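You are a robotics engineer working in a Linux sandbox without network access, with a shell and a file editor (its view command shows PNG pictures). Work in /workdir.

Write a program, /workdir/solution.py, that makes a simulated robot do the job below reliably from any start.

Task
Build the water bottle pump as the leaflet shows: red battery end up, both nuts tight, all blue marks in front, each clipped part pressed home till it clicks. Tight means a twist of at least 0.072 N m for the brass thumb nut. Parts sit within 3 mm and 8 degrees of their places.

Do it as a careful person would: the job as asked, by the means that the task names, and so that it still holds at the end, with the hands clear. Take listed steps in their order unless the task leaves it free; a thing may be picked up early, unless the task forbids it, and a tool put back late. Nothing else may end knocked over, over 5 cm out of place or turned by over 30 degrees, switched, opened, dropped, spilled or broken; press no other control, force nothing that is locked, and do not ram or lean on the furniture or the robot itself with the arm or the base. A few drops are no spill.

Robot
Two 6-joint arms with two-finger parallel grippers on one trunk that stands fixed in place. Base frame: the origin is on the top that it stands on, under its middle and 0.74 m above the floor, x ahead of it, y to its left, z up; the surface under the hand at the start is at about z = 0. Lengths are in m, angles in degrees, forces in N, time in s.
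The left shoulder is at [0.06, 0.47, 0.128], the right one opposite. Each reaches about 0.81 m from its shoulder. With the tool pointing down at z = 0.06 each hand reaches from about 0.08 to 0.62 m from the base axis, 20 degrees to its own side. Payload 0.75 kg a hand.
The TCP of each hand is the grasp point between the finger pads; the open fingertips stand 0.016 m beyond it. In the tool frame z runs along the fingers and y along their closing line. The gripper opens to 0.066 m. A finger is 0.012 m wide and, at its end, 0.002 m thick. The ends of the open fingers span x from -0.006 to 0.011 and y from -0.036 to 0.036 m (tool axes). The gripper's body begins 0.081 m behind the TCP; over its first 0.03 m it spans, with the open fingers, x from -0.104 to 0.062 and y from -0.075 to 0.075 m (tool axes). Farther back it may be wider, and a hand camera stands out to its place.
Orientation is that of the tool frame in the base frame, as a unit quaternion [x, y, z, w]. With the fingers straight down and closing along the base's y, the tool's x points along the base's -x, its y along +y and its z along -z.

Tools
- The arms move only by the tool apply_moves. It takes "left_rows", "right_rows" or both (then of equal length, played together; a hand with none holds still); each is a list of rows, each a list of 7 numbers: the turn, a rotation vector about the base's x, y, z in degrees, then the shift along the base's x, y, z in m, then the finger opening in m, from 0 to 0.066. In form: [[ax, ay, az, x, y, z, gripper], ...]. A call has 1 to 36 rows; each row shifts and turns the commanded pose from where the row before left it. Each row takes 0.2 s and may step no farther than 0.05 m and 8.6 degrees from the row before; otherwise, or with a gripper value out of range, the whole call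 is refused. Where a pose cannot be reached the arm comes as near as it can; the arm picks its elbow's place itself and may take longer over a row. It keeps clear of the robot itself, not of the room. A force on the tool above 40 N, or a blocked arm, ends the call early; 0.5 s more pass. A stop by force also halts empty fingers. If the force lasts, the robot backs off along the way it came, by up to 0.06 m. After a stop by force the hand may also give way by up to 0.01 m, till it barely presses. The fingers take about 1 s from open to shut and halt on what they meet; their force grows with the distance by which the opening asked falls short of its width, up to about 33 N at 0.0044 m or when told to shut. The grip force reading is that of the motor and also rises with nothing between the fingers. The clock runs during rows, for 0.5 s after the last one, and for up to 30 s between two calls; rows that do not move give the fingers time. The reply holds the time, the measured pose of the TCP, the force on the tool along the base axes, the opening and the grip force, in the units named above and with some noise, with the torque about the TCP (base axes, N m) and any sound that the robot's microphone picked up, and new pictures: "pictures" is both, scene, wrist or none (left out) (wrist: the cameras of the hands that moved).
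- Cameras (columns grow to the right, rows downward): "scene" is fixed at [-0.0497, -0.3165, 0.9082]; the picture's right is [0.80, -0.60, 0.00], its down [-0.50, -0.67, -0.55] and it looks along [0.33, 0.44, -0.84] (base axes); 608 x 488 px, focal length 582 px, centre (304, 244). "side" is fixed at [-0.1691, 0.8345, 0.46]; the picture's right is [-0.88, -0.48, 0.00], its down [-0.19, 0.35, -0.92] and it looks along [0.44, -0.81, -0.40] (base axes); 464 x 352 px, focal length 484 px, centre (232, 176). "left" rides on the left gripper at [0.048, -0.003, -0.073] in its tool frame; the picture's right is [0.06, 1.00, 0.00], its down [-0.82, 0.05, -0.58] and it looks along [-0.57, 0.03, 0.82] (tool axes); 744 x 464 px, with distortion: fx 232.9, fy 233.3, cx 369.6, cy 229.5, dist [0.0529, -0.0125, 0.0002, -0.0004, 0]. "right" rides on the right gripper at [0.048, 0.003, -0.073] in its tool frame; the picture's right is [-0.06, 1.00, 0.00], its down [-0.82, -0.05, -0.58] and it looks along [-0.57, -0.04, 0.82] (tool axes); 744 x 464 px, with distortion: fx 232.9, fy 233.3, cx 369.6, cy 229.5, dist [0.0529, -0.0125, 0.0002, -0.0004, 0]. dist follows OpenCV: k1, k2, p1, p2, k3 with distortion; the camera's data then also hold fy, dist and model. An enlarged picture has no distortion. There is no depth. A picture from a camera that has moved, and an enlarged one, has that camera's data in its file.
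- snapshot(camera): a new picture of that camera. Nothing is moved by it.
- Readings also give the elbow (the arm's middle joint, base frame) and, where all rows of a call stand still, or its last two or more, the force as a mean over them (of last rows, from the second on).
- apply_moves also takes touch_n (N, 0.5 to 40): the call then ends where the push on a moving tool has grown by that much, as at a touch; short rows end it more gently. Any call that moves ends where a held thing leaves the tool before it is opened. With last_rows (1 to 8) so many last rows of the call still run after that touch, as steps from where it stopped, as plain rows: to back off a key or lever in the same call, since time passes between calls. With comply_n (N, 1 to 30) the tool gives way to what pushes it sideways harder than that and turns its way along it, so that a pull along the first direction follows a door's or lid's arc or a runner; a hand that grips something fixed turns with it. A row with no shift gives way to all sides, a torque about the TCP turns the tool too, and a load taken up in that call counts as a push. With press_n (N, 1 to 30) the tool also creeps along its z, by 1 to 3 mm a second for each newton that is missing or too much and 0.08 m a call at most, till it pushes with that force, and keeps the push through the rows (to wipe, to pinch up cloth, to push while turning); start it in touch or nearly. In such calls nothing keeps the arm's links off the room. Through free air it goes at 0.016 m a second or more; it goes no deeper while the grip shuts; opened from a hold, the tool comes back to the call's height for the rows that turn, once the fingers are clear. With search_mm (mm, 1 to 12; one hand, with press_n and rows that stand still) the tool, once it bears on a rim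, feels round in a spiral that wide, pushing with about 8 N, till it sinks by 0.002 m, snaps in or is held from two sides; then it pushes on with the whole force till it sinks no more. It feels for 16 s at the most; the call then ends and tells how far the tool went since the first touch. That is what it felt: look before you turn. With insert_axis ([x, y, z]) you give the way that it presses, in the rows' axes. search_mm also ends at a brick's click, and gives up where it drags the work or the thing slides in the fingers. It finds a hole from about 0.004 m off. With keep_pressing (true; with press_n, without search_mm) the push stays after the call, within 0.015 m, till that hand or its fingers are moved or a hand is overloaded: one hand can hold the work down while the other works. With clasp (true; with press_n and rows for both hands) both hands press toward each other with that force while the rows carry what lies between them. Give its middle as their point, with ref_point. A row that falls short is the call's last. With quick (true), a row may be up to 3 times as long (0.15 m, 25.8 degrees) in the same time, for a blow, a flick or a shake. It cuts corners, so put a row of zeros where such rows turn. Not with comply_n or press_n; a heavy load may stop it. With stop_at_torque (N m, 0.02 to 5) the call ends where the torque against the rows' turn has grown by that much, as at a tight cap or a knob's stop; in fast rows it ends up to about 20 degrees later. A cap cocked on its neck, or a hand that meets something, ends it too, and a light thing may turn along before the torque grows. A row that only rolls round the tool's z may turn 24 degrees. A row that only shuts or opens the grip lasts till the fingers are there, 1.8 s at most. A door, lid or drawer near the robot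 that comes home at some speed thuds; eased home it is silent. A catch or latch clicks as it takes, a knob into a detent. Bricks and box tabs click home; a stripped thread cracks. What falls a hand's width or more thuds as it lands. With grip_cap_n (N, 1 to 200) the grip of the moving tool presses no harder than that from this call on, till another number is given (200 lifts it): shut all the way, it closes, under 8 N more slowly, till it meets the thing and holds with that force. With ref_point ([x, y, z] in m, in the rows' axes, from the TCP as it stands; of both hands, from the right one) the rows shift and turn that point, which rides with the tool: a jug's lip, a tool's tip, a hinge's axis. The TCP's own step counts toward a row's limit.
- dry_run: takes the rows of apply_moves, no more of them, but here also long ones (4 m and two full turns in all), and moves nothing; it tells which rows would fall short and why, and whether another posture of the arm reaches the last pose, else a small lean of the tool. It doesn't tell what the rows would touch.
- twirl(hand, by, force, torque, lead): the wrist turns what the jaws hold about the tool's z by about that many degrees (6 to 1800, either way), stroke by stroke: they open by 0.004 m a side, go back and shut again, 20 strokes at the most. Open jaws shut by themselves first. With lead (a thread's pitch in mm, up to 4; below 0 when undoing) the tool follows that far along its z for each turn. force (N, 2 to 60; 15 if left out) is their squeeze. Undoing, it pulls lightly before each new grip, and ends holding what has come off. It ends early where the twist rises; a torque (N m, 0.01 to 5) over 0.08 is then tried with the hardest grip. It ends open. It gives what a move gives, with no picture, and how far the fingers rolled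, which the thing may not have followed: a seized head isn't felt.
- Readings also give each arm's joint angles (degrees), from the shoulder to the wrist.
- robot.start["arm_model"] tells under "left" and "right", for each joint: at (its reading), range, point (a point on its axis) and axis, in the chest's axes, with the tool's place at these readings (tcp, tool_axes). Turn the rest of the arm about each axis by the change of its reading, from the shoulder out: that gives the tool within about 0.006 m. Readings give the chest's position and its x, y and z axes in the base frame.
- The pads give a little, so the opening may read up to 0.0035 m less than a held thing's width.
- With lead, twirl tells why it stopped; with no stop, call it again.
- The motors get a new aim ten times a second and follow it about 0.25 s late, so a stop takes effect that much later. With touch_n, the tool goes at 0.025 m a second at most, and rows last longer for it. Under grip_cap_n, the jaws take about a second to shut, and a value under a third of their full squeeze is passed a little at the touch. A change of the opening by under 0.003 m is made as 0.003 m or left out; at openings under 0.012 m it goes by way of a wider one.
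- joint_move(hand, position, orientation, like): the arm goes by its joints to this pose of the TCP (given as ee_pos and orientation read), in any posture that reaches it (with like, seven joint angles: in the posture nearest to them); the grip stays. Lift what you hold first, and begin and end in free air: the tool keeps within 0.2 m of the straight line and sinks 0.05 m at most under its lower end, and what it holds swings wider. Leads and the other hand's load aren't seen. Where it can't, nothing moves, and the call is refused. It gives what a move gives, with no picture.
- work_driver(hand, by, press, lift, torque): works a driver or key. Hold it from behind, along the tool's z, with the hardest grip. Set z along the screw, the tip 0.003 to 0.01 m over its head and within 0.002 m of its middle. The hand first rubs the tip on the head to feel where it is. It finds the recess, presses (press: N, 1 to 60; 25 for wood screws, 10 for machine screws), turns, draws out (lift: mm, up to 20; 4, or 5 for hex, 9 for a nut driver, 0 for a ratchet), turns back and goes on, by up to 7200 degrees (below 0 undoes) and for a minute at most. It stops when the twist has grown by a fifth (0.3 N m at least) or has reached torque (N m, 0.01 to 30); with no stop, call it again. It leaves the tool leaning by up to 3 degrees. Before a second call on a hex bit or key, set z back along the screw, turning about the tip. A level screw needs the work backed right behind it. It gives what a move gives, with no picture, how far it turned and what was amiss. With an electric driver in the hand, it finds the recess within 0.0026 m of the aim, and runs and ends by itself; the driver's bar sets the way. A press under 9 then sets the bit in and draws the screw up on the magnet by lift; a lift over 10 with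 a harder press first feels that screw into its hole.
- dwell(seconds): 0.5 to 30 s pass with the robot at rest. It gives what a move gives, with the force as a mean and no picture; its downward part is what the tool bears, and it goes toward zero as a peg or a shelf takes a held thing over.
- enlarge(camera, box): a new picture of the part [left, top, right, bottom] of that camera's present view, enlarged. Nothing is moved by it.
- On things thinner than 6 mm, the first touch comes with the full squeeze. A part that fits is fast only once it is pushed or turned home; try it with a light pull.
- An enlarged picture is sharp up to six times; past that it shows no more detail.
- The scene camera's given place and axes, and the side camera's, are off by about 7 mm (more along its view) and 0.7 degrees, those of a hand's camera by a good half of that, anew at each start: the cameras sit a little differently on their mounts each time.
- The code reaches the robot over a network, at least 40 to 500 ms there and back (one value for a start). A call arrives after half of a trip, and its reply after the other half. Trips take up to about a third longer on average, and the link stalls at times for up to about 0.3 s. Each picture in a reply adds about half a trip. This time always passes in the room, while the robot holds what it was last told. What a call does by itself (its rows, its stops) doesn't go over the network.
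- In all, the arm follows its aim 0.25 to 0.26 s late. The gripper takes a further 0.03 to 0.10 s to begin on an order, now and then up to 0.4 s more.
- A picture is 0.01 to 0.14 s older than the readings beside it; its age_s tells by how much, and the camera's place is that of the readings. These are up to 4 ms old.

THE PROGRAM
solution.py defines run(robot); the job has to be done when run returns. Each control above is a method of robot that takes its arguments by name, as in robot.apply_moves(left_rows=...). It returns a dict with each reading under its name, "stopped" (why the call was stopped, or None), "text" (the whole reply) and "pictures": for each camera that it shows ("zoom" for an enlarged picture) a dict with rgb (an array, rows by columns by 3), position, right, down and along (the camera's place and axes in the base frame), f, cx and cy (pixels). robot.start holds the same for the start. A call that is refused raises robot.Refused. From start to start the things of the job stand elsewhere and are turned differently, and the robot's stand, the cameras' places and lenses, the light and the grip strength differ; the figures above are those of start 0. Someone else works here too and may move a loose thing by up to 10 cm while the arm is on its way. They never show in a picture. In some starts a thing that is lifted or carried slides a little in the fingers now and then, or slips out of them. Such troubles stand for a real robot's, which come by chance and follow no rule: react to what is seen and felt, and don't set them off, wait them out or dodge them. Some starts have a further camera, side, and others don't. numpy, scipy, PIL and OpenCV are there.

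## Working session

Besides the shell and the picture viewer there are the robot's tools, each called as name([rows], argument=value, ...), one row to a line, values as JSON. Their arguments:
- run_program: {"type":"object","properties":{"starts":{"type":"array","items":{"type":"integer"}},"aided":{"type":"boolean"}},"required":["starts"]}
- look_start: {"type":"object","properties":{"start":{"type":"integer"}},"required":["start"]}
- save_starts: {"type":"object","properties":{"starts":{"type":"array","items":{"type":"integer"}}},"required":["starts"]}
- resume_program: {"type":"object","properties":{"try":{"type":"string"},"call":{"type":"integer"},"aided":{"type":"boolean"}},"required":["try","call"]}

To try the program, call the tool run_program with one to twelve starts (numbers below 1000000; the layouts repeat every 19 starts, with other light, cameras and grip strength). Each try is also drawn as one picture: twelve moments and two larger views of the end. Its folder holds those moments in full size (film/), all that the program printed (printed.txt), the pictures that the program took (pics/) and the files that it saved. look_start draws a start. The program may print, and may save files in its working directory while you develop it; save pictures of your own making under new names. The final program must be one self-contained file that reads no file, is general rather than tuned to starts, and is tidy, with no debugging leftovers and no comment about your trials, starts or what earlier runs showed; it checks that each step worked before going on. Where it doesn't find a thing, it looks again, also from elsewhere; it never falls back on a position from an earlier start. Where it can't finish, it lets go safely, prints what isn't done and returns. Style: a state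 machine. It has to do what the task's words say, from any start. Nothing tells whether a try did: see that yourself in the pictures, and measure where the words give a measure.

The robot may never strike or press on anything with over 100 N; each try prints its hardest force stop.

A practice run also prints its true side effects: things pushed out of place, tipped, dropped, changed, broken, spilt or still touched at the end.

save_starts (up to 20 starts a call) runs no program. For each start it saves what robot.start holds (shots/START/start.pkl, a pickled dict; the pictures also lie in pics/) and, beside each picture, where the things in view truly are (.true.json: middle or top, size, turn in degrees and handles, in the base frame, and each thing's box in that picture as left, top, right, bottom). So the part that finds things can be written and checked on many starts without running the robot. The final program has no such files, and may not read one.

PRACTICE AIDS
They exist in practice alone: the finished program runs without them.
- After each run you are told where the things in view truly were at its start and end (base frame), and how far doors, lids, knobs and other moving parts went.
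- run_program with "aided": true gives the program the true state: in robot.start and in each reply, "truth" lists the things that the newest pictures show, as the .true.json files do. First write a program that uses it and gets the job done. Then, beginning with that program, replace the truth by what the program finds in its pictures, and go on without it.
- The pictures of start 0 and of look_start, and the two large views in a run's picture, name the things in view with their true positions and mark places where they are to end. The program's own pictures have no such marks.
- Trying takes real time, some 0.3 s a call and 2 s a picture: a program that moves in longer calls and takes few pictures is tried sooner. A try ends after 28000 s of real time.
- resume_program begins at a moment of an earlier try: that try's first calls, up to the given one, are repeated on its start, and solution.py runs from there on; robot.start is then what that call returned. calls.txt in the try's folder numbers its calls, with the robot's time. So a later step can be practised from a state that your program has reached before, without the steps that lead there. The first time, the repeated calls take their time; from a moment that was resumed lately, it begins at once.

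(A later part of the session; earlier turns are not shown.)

View /workdir/v/a.png

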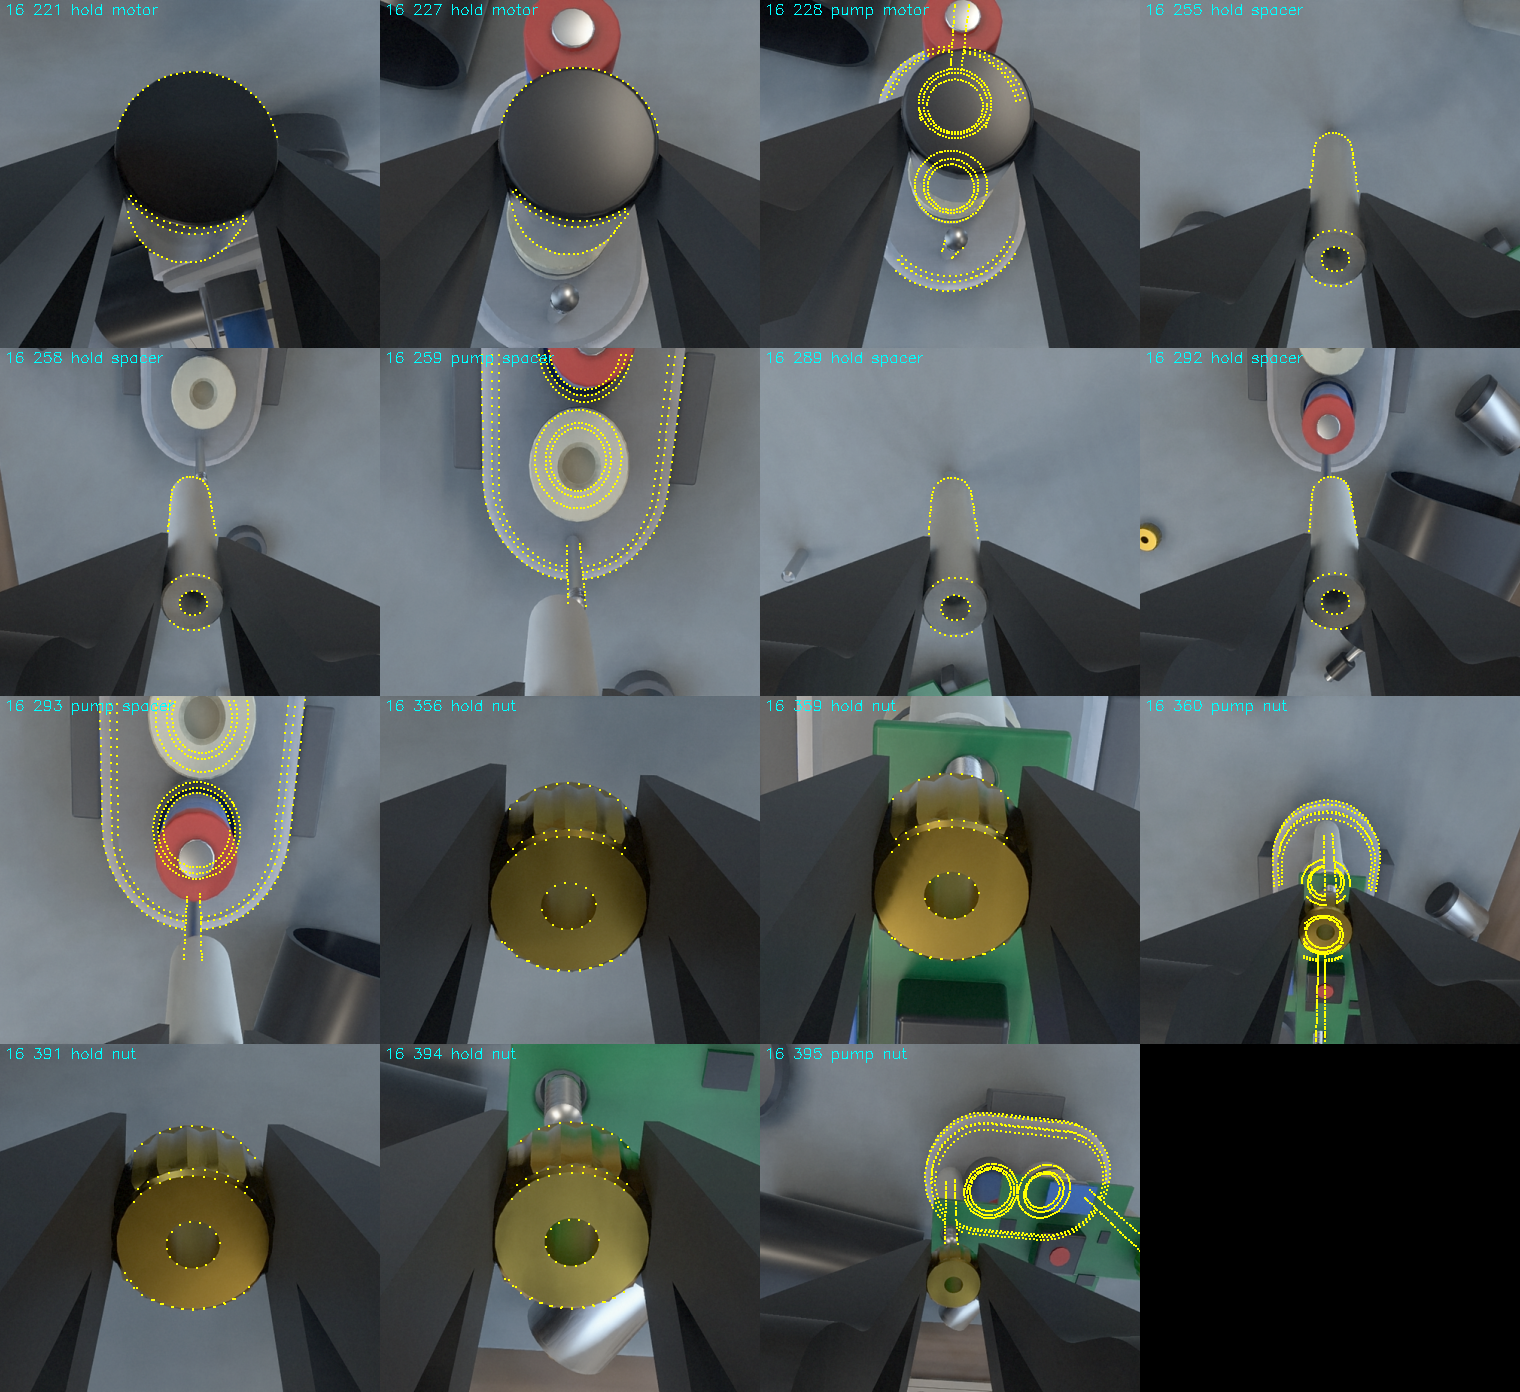

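```bash
cd /workdir && ls && wc -l src/*.py && cat src/a_geom.py src/b_shapes.py
```

```text
__pycache__
bundle.py
det.py
dev.py
devhead.py
exp
go.sh
lib.py
mk.sh
mont.py
pics
runs
shots
show.py
solution.py
src
start0
t1.py
t2.py
t3.py
t4.py
t5.py
t6.py
t7.py
t8.py
t9.py
tru.py
v
  153 src/a_geom.py
  213 src/b_shapes.py
   45 src/c_parts.py
   83 src/c_tkinds.py
  284 src/d_vision.py
  241 src/e_arm.py
  181 src/f_cell.py
  270 src/g_find.py
  135 src/h_plan.py
   75 src/i_handle.py
 1680 total
import itertools
from dataclasses import dataclass, field
from functools import lru_cache

import cv2
import numpy as np
from scipy.spatial import ConvexHull
from scipy.spatial.transform import Rotation

MM = 0.001
DEG = np.pi / 180
EX, EY, EZ = np.eye(3)


# ---------------------------------------------------------------------------
# Geometry: poses are 4 x 4 matrices, twists are [turn, shift]
# ---------------------------------------------------------------------------

def norm(v):
    return np.sqrt((np.asarray(v) ** 2).sum(-1))


def unit(v):
    return v / np.maximum(norm(v), 1e-12)[..., None]


def rot(vector):
    return cv2.Rodrigues(np.asarray(vector, float))[0]


def rotvec(matrix):
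    return Rotation.from_matrix(matrix[..., :3, :3]).as_rotvec()


def pose(R=None, p=(0, 0, 0)):
    T = np.eye(4)
    if R is not None:
        T[:3, :3] = R
    T[:3, 3] = p
    return T


def shift(x=0.0, y=0.0, z=0.0):
    return pose(None, (x, y, z))


def turn(axis, degrees):
    return pose(rot(np.asarray(axis) * degrees * DEG))


def inv(T):
    return np.linalg.inv(T)


def apply(T, points):
    return np.asarray(points) @ T[:3, :3].T + T[:3, 3]


def nudged(T, twist):
    """T turned about its own origin and shifted, both along the outer axes."""
    return pose(rot(twist[:3]) @ T[:3, :3], T[:3, 3] + twist[3:])


def twist_between(A, B):
    return np.r_[rotvec(B[:3, :3] @ A[:3, :3].T), B[:3, 3] - A[:3, 3]]


def swing(a, b):
    """The shortest rotation that takes direction a to direction b."""
    axis = np.cross(a, b)
    if norm(axis) < 1e-9:
        return np.eye(3) if a @ b > 0 else rot(np.pi * unit(np.cross(a, EX + 0.3 * EY)))
    return rot(unit(axis) * np.arctan2(norm(axis), a @ b))


def angle(a, b):
    return np.arctan2(norm(np.cross(a, b)), np.dot(a, b))


def ball(middle, radius):
    """Points on a sphere."""
    return middle + radius * unit(np.array([way for way in itertools.product((-1.0, 0.0, 1.0), repeat=3) if any(way)]))


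def level_grid(xs, ys, step):
    return np.array([(x, y, 0) for y in np.arange(*ys, step) for x in np.arange(*xs, step)])


def wrap(a):
    return (a + np.pi) % (2 * np.pi) - np.pi


class Chain:
    """Kinematics of one arm: waist, shoulder, elbow and a three-axis wrist."""

    JOINTS = [0, 1, 3, 4, 5, 6]

    def __init__(self, model, chest):
        at = np.array(model["at"])[self.JOINTS] * DEG
        points = np.array(model["point"])[self.JOINTS] + chest
        axes = np.array(model["axis"])[self.JOINTS]
        self.shoulder, elbow, wrist = points[1], points[2], points[4]
        tcp = np.array(model["tcp"]) + chest
        self.upper, self.fore, self.hand = norm(elbow - self.shoulder), norm(wrist - elbow), norm(tcp - wrist)
        self.signs = np.sign([axes[0, 2], 1, 1, axes[3] @ (wrist - elbow), 1, axes[5] @ (tcp - wrist)])
        self.limits = np.sort(np.array(model["range"])[self.JOINTS] * DEG * self.signs[:, None], axis=1)
        rise = elbow - self.shoulder
        self.crook = np.arctan2(rise @ np.cross(axes[1], EZ), rise[2]) - at[1]

    def from_reading(self, angles):
        return np.array(angles)[self.JOINTS] * DEG * self.signs

    def to_reading(self, q):
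        return np.insert(q * self.signs / DEG, 2, 0.0).tolist()

    def links(self, q):
        """The tool's pose, and a point on and the direction of each joint's axis."""
        R1 = rot(EZ * q[0])
        R3 = R1 @ rot(EY * (q[1] + q[2]))
        R4 = R3 @ rot(EZ * q[3])
        R6 = R4 @ rot(EY * q[4]) @ rot(EZ * q[5])
        elbow = self.shoulder + self.upper * (R1 @ rot(EY * (q[1] + self.crook)))[:, 2]
        wrist = elbow + self.fore * R3[:, 2]
        points = np.array([self.shoulder, self.shoulder, elbow, wrist, wrist, wrist])
        axes = np.array([EZ, R1[:, 1], R1[:, 1], R3[:, 2], R4[:, 1], R6[:, 2]])
        return pose(R6, wrist + self.hand * R6[:, 2]), points, axes

    def forward(self, q):
        return self.links(q)[0]

    def jacobian(self, q):
        T, points, axes = self.links(q)
        return np.vstack([axes.T, np.cross(axes, T[:3, 3] - points).T])

    def inverse(self, T):
        """Joint angles for one tool pose or many; out of reach, the arm is stretched."""
        R = T[..., :3, :3]
        w = T[..., :3, 3] - self.hand * R[..., 2] - self.shoulder
        reach = norm(w)
        q0 = np.arctan2(w[..., 1], w[..., 0])
        cosine = (reach ** 2 - self.upper ** 2 - self.fore ** 2) / (2 * self.upper * self.fore)
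        bend = np.arccos(np.clip(cosine, -1, 1))
        lean = (np.arccos(w[..., 2] / reach)
                - np.arctan2(self.fore * np.sin(bend), self.upper + self.fore * np.cos(bend)))
        forearm = Rotation.from_euler("ZY", np.stack([q0, lean + bend], -1).reshape(-1, 2)).as_matrix()
        W = np.swapaxes(forearm.reshape(R.shape), -1, -2) @ R
        return np.stack([q0, lean - self.crook, bend + self.crook, np.arctan2(W[..., 1, 2], W[..., 0, 2]),
                         np.arccos(np.clip(W[..., 2, 2], -1, 1)), np.arctan2(W[..., 2, 1], -W[..., 2, 0])], -1)

    def room(self, q):
        """How far (rad) the joints are from their limits and from a stretched elbow or wrist."""
        room = np.minimum(q - self.limits[:, 0], self.limits[:, 1] - q).min(-1)
        return np.minimum(room, np.minimum(q[..., 2] - self.crook, q[..., 4]) - 10 * DEG)


# ---------------------------------------------------------------------------
# Shapes: they give the edges to look for and the distances to keep
# ---------------------------------------------------------------------------

CORE = -999.0


def spaced(length, step):
    """Fractions that divide a length into pieces of about one step."""
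    count = max(1, round(length / step))
    return (np.arange(count) + 0.5) / count


class Solid:
    """A profile of (radius, height) corners in mm, swept round a rectangle of half sizes `half`.

    The profile runs anticlockwise; the radius CORE fills the middle.  `paint` names the colour of
    all faces, or of each face in turn."""

    def __init__(self, profile, paint, half=(0, 0), at=(0, 0, 0), step=1.0, rims=True):
        self.corners = np.array([complex(*corner) for corner in profile]) * MM
        self.half, self.step = np.array(half) * MM, step * MM
        self.at = at if np.shape(at) == (4, 4) else pose(None, np.array(at) * MM)
        self.back = inv(self.at)
        sides = np.roll(self.corners, -1) - self.corners
        self.lengths = np.abs(sides)
        self.ways = sides / self.lengths
        self.normals = -1j * self.ways
        self.real = self.corners.real > 0.5 * CORE * MM
        self.paint = np.resize(paint.split(), len(profile))
        extent = self.half + self.corners.real.max()
        self.box = apply(self.at, list(itertools.product(
            (-extent[0], extent[0]), (-extent[1], extent[1]), (self.corners.imag.min(), self.corners.imag.max()))))
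        self.hubs = self.half * np.array([[1, 1], [-1, 1], [-1, -1], [1, -1]])
        self.rims = np.concatenate([self.rim(i) for i in np.flatnonzero(self.real)], axis=1)
        if not rims:
            self.rims = self.rims[:, :0]

    def loop(self, corner, step):
        """Points round the solid at one place of the profile, with their level outward directions."""
        feet, outward = [], []
        for k in range(4):
            if corner.real > 0:
                turns = (k + spaced(corner.real * np.pi / 2, step)) * np.pi / 2
                feet.append(np.tile(self.hubs[k], (len(turns), 1)))
                outward.append(turns)
            side = self.hubs[(k + 1) % 4] - self.hubs[k]
            if norm(side) > 0:
                inset = max(0.0, -corner.real)
                along = inset + spaced(norm(side) - 2 * inset, step) * (norm(side) - 2 * inset)
                feet.append(self.hubs[k] + np.outer(along, unit(side)))
                outward.append(np.full(len(along), (k + 1) * np.pi / 2))
        feet, turns = np.vstack(feet), np.concatenate(outward)
        outward = np.column_stack([np.cos(turns), np.sin(turns), 0 * turns])
        return np.column_stack([feet, np.full(len(feet), corner.imag)]) + corner.real * outward, outward

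    def rim(self, i):
        """Points, tangents and the two faces' normals along the edge at corner i."""
        points, outward = self.loop(self.corners[i], self.step)
        faces = [n.real * outward + n.imag * EZ for n in (self.normals[i - 1], self.normals[i])]
        return np.array([points, np.cross(EZ, outward), *faces])

    def outline(self, eye):
        """The same along the lines where a curved face turns away from the eye."""
        lines = []
        for i in np.flatnonzero(self.real & np.roll(self.real, -1) & (self.normals.real > 0.2)):
            if self.lengths[i] < 0.9 * self.step:
                continue
            start, n = self.corners[i], self.normals[i]
            along = start + spaced(self.lengths[i], self.step) * self.lengths[i] * self.ways[i]
            for k, hub in enumerate(self.hubs):
                if start.real == 0:
                    pairs = [(k * np.pi / 2, (k + 1) * np.pi / 2)]
                else:
                    sight = complex(*(eye[:2] - hub))
                    cosine = (start.real - n.imag * (eye[2] - start.imag) / n.real) / (abs(sight) + 1e-9)
                    turns = np.angle(sight) + np.array([-1, 1]) * np.arccos(np.clip(cosine, -1, 1))
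                    pairs = [(t, t) for t in turns if abs(cosine) < 1 and int(t // (np.pi / 2)) % 4 == k]
                for pair in pairs:
                    out = [np.array([np.cos(t), np.sin(t), 0]) for t in pair]
                    points = np.r_[hub, 0] + np.outer(along.real, out[0]) + np.outer(along.imag, EZ)
                    rest = [self.ways[i].real * out[0] + self.ways[i].imag * EZ]
                    rest += [n.real * o + n.imag * EZ for o in out]
                    lines.append(np.array([points, *(np.broadcast_to(v, points.shape) for v in rest)]))
        return lines

    def edges(self, eye):
        """Points, tangents and outward directions of the edges that face the eye."""
        eye = apply(self.back, eye)
        points, tangents, first, second = np.concatenate([self.rims, *self.outline(eye)], axis=1)
        sight = unit(eye - points)
        facing = np.maximum((sight * first).sum(1), (sight * second).sum(1)) > -1e-6
        R = self.at[:3, :3]
        return np.array([apply(self.at, points), tangents @ R.T, unit(first + second) @ R.T])[:, facing]

    def skin(self, step):
        """Points spread over the faces, with their normals and paints."""
        inner = -self.half.min()
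        for i in np.flatnonzero(self.real | np.roll(self.real, -1)):
            start, end = (complex(max(c.real, inner), c.imag) for c in np.roll(self.corners, -i)[:2])
            if abs(end - start) > 1.4 * MM:
                for t in spaced(abs(end - start), step):
                    points, outward = self.loop(start + t * (end - start), step)
                    normals = self.normals[i].real * outward + self.normals[i].imag * EZ
                    yield apply(self.at, points), normals @ self.at[:3, :3].T, np.full(len(points), self.paint[i])

    def distance(self, points):
        points = apply(self.back, points)
        x, y = np.abs(points[:, 0]) - self.half[0], np.abs(points[:, 1]) - self.half[1]
        radius = np.hypot(np.maximum(x, 0), np.maximum(y, 0)) + np.minimum(np.maximum(x, y), 0)
        local = ((radius + 1j * points[:, 2])[:, None] - self.corners) * self.ways.conj()
        gaps = np.abs(local - np.clip(local.real, 0, self.lengths))
        nearest = np.arange(len(points)), gaps.argmin(1)
        return np.where(local.imag[nearest] > 1e-9, -1, 1) * gaps[nearest]


def block(size, at, paint, step=1.0):
    """A box of `size` whose underside has its middle at `at`, in mm."""
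    return Solid([(CORE, 0), (0, 0), (0, size[2]), (CORE, size[2])], paint, (size[0] / 2, size[1] / 2), at, step)


def filled(profile, paint, **options):
    return Solid([(CORE, profile[0][1]), *profile, (CORE, profile[-1][1])], paint, **options)


def tube(inner, outer, bottom, top, paint, **options):
    return Solid([(inner, bottom), (outer, bottom), (outer, top), (inner, top)], paint, **options)


def bar(start, end, radius, paint):
    start, end = np.array(start, float), np.array(end, float)
    at = pose(swing(EZ, unit(end - start)), start * MM)
    return filled([(radius, 0), (radius, norm(end - start))], paint, at=at, step=2, rims=False)


class Shape:
    def __init__(self, *solids):
        self.solids = solids
        box = np.vstack([solid.box for solid in solids])
        self.low, self.high = box.min(0), box.max(0)
        self.middle, self.radius = (self.low + self.high) / 2, norm(self.high - self.low) / 2
        skin = [patch for solid in solids for patch in solid.skin(max(2.5 * MM, self.radius / 14))]
        self.points, self.normals, self.paints = (np.concatenate(column) for column in zip(*skin))
        self.hull = np.vstack([self.points, *(apply(solid.at, solid.rims[0, ::3]) for solid in solids)])

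    def edges(self, eye):
        return np.concatenate([solid.edges(eye) for solid in self.solids], axis=1)

    def distance(self, points, far=0.02):
        """Signed distance; beyond `far` it is only a lower bound."""
        gaps = norm(np.maximum(np.maximum(self.low - points, points - self.high), 0))
        near = gaps < far
        if near.any():
            gaps[near] = np.min([solid.distance(points[near]) for solid in self.solids], axis=0)
        return gaps

    def hides(self, points, eye):
        """Which points cannot be seen from the eye because of this shape."""
        rays = unit(eye - points) + 1e-12
        crossings = np.array([self.low - points, self.high - points]) / rays
        travelled = np.maximum(crossings.min(0).max(1), 0.0) + 0.1 * MM
        end = np.minimum(crossings.max(0).min(1), norm(eye - points))
        hidden = np.zeros(len(points), bool)
        live = np.flatnonzero(travelled < end)
        for k in range(24):
            if len(live) == 0:
                break
            gaps = self.distance(points[live] + travelled[live, None] * rays[live])
            hidden[live] = gaps < 0
            travelled[live] += gaps + (0.4 + 0.12 * k) * MM
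            live = live[(gaps >= 0) & (travelled[live] < end[live])]
        return hidden


@dataclass(eq=False)
class Body:
    shape: Shape
    T: np.ndarray

    @property
    def middle(self):
        return apply(self.T, self.shape.middle)

    def distance(self, points, far=0.02):
        return self.shape.distance((points - self.T[:3, 3]) @ self.T[:3, :3], far)

    def hides(self, points, eye):
        back = inv(self.T)
        return self.shape.hides(apply(back, points), apply(back, eye))


def lofted(*slices):
    """The corners of level rectangles, each given as (z, x from, x to, y from, y to) in mm."""
    return np.array([(x, y, z) for z, *ends in slices for x in ends[:2] for y in ends[2:]]) * MM


class Hulls:
    """The union of the convex hulls of sets of corners."""

    def __init__(self, *corner_sets):
        self.corner_sets = corner_sets
        hulls = [ConvexHull(corners) for corners in corner_sets]
        planes = [np.unique(hull.equations.round(5), axis=0) for hull in hulls]
        self.planes, self.firsts = np.vstack(planes), np.cumsum([0, *map(len, planes[:-1])])
        sides = [hull.points[np.delete(face, k)] for hull in hulls for i, face in enumerate(hull.simplices)
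                 for k, j in enumerate(hull.neighbors[i]) if i < j and norm(hull.equations[i] - hull.equations[j]) > 1e-4]
        self.points = np.vstack([*corner_sets, *(a + np.outer(spaced(norm(b - a), 14 * MM), b - a) for a, b in sides)])

    def distance(self, points):
        gaps = self.planes[:, :3] @ points.T + self.planes[:, 3:]
        return np.min([part.max(0) for part in np.split(gaps, self.firsts[1:])], axis=0)
```

```bash
cd /workdir && cat src/c_parts.py src/c_tkinds.py
```

```text
# ---------------------------------------------------------------------------
# The kit's parts, in mm, each upright as it sits in the pump with its front toward -x
# ---------------------------------------------------------------------------

OVAL = (0, 18)
BASE = Shape(
    filled([(28.55, 23.45), (28.55, 33.95), (25.4, 33.95), (25.4, 37.25), (23.3, 39.95)], "pale", half=OVAL, step=2),
    Solid([(8.05, 39.95), (12.4, 39.95), (12.4, 45.8), (9.35, 45.95), (8.05, 43.65)], "pale", at=(0, 11, 0)),
    Solid([(9.4, 39.95), (12.1, 39.95), (12.1, 53.85), (10.7, 53.95), (9.4, 51.65)], "dark", at=(0, -15.5, 0)),
    *(filled([(1.98, 39.95), (1.98, 116.5)], "steel", at=(0, y, 0), rims=False) for y in (-34, 34)))
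VALVE = Shape(filled([(7.52, 0.15), (7.52, 11.2), (4, 14.8)], "red"))
BATTERY = Shape(filled([(8.91, 0.4), (8.91, 53.5), (8.91, 62.9)], "blue blue red red red"),
                filled([(3.93, 62.9), (3.93, 64.5)], "steel"))
HEAD = Shape(Solid([(CORE, 9), (8.2, 9), (8.2, 0), (13, 0), (13, 8.95), (13, 12.05), (13, 21.6), (12.6, 22.1),
                    (5.6, 22.1), (4.4, 19.5), (4.4, 15), (CORE, 15)], "dark" + " cream" * 3 + " dark" + " cream" * 7))
MOTOR = Shape(filled([(2.7, 0), (3.75, 1), (3.75, 5.4)], "brass"),
              filled([(12, 5.4), (12, 34.35), (12, 38.8)], "steel steel dark dark dark"))
SPACER = Shape(tube(2.58, 5.97, 0, 66.9, "white"))
NUT = Shape(Solid([(2.4, 0), (7.2, 0), (7.3, 9.5), (6.9, 10), (2.4, 10)], "brass"))
RING = Shape(Solid([(9.7, 0), (16, 0), (16, 7.5), (15.6, 8), (9.7, 8)], "sky"))
KEY = Shape(filled([(2.9, 0), (2.9, 5.5)], "steel"), filled([(11.75, 5.5), (11.75, 13.2), (11.2, 14)], "steel"))
SHELL = Shape(tube(26, 28.5, 0, 94.4, "gloss gloss gloss dark", half=OVAL, step=2))
SHELL_MARK = np.array([(-28.7, y, z) for y in range(-5, 6, 2) for z in (3, 5.5, 8)]) * MM
LID = Shape(
    filled([(25.4, 0), (25.4, 5.9), (28.5, 5.9), (28.5, 15.4), (26.05, 18)], "dark", half=OVAL, step=2),
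    Solid([(3.3, 18), (8.87, 18), (8.87, 26.3), (4.5, 26.4), (3.3, 24.8)], "white", at=(0, -16, 0)),
    Solid([(4.4, 18), (8.03, 18), (8.03, 26), (5.6, 26), (4.4, 23.8)], "steel", at=(0, 26, 0)))
SPOUT_LINE = [(0, 0, 23.9), (0, 0, 35.3), (0, 2.5, 40.1), (0, 7.1, 42.65), (0, 56.3, 48.5), (0, 60.8, 47.6),
              (0, 64.5, 44.2), (0, 70.4, 29.45)]
SPOUT = Shape(filled([(2.75, 0.1), (3.82, 1.2), (3.82, 7)], "steel"), filled([(7.33, 7), (7.33, 23.9)], "dark", step=0.6),
              *(bar(a, b, 3.47, "steel") for a, b in zip(SPOUT_LINE, SPOUT_LINE[1:])))
CIRCUIT = Shape(
    block((21.9, 79.9, 1.6), (0, 0, 0), "green"), *(block((9.1, 40.1, 1.6), (x, 0, 0), "green") for x in (-15.5, 15.5)),
    block((13.8, 13.8, 8.6), (0, 0, 1.6), "dark"), block((8.2, 14.1, 0.3), (-16, 0, 6.2), "blue"),
    filled([(3.05, 10.2), (3.05, 11.7)], "red"), *(tube(3, 3.01, 0, 1.6, "green", at=(0, y, 0)) for y in (-34, 34)))
BOARD_TOP = 9 * MM
BOARD = Shape(block((269.7, 619.7, 8.7), (-20, 0, -9), "board", step=6))
HOLDERS = [Shape(solid) for solid in (
    tube(9.55, 13, 0.4, 11, "dark", at=(-35, 100, 0)), tube(4.55, 13.05, 0.4, 7, "dark", at=(-105, 225, 0)),
    tube(3.7, 10.5, 0.4, 8, "dark", at=(-105, -245, 0)), tube(4.3, 9.4, 0.2, 8.8, "dark", at=(50, -283, 0)),
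    block((15.8, 6, 43.6), (50, -246, 0), "dark", step=2), tube(35, 35.95, 0, 13, "dark", step=2),
    *(block((31.6, 7.1, 11.8), (50, y, 0), "dark", step=2) for y in (141.8, 188.2)),
    *(block((8.9, 33.5, 28.5), (x, 0, 0), "dark", step=2) for x in (-33.4, 33.4)))]


FINGERTIP = np.array([2.5, 0, 15.7]) * MM
DOWN = np.diag([-1.0, 1.0, -1.0])


@dataclass(eq=False)
class Grasp:
    """The tool's pose in a part's frame; only a `final` grasp will do for fitting the part."""
    T: np.ndarray
    width: float
    cost: float
    final: bool


def grasps(point, width, bites, pitches, facings=(0,), final=True, offset=2):
    """Grasps of a point (mm) that the fingertips pass by each bite, pitched either way about the closing line."""
    return [Grasp(shift(*np.array(point) * MM) @ turn(EZ, facing) @ turn(EY, pitch) @ pose(DOWN)
                  @ shift(-offset * MM, 0, bite * MM - FINGERTIP[2]), width * MM, 0.25 * rank, final)
            for rank, bite in enumerate(bites) for facing in facings for pitch in sorted({*pitches, *np.negative(pitches)})]


@dataclass(eq=False)
class Kind:
    """What there is to know of a kind of part.

    `cue` is the paint that gives it away (None: only its edges do), `tilts` are the ways in which it may be found,
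    `rests` those in which it may be put down, and `entry` is how far above its seat (mm) it first meets the pump."""
    shape: Shape
    cue: str
    tilts: tuple
    rests: tuple
    entry: float
    grasps: list
    round: bool = True


FLATS = (90, 270)
UPRIGHT, TURNING = (0, 15, 30, 45), (40, 50, 70, 90, 110, 130, 140, 165)
KINDS = dict(
    valve=Kind(VALVE, "red", (0, 25, 90, 180), (0, 90), 6.1,
               grasps((0, 0, 9.5), 15, (3,), UPRIGHT) + grasps((0, 0, 6), 15, (3,), TURNING, final=False)),
    battery=Kind(BATTERY, "red", (0, 90, 180), (0, 90), 14,
                 grasps((0, 0, 54), 17.8, (7, 3.5), UPRIGHT) + grasps((0, 0, 32), 17.8, (4,), TURNING, final=False)),
    head=Kind(HEAD, "cream", (0, 25, 90, 155, 180), (0, 90), 9,
              grasps((0, 0, 13), 26, (7, 4), UPRIGHT) + grasps((0, 0, 11), 26, (7, 3), TURNING, final=False)),
    motor=Kind(MOTOR, None, (0, 90, 180), (90,), 5.4,
               grasps((0, 0, 26), 24, (7, 4), UPRIGHT) + grasps((0, 0, 22), 24, (6,), TURNING, final=False)),
    spacer=Kind(SPACER, None, (0, 90), (0, 90), 77,
                grasps((0, 0, 57), 11.9, (7, 3), (0, 15, 30)) + grasps((0, 0, 45), 11.9, (3.5, 2), TURNING, final=False)),
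    circuit=Kind(CIRCUIT, "green", (0,), (0,), 10,
                 grasps((0, 0, 0.8), 40.1, (7, 0.5), (0, 15), FLATS)
                 + grasps((0, 0, 6), 13.8, (3,), (0, 20), (0, 180), final=False), round=False),
    nut=Kind(NUT, "brass", (0, 90), (0,), 8.5,
             grasps((0, 0, 6), 14.5, (4,), (0,), offset=0) + grasps((0, 0, 6.5), 14.5, (3, 1.5), (0, 20, 40, 50), final=False)),
    shell=Kind(SHELL, "dark", (0, -90), (0, 90, -90), 6,
               grasps((0, 0, 82), 57, (7,), (0, 15, 30), FLATS)
               + [grasp for y in (-45.2, 45.2) for z, pitches in ((84, (20, 35, 45, 55)), (10.4, (125, 135, 145, 160)))
                  for grasp in grasps((0, y, z), 3.5, (5,), pitches, (0, 180), final=False)], round=False),
    lid=Kind(LID, "dark", (0, 180), (0,), 5.9, grasps((0, 0, 11), 57, (4, 2), (0, 15, 30), FLATS), round=False),
    spout=Kind(SPOUT, None, (0, 90, -90), (96, -96), 7,
               grasps((0, 0, 15.5), 14.7, (6,), UPRIGHT, FLATS) + grasps((0, 0, 15.5), 14.7, (3.5,), (55, 65, 90), (0, 180)),
               round=False),
    ring=Kind(RING, "sky", (0, 25, 90), (0,), 8.3, grasps((0, 0, 5), 32, (3.5, 1.8), UPRIGHT)),
    key=Kind(KEY, None, (0, 30, 90, 180), (0,), 5.5, grasps((0, 0, 10), 23.5, (3.5, 2), UPRIGHT)))

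# The leaflet's steps: each part and its seat in the base's frame.
STEPS = [("valve", 11, 39.8), ("battery", -15.5, 39.55), ("head", 11, 45.9), ("motor", 11, 62.6), ("spacer", 34, 39.95),
         ("spacer", -34, 39.95), ("circuit", 0, 106.85), ("nut", 34, 108.45), ("nut", -34, 108.45), ("shell", 0, 33.95),
         ("lid", 0, 122.45), ("spout", 26, 141.45), ("ring", -16, 140.45), ("key", -16, 143.25)]


@dataclass(eq=False)
class Part(Body):
    """A part of the kit; its pose is None while it is not known."""
    name: str
    seat: np.ndarray
    fitted: bool = False
    mark_seen: bool = False

    @property
    def kind(self):
        return KINDS[self.name]
```

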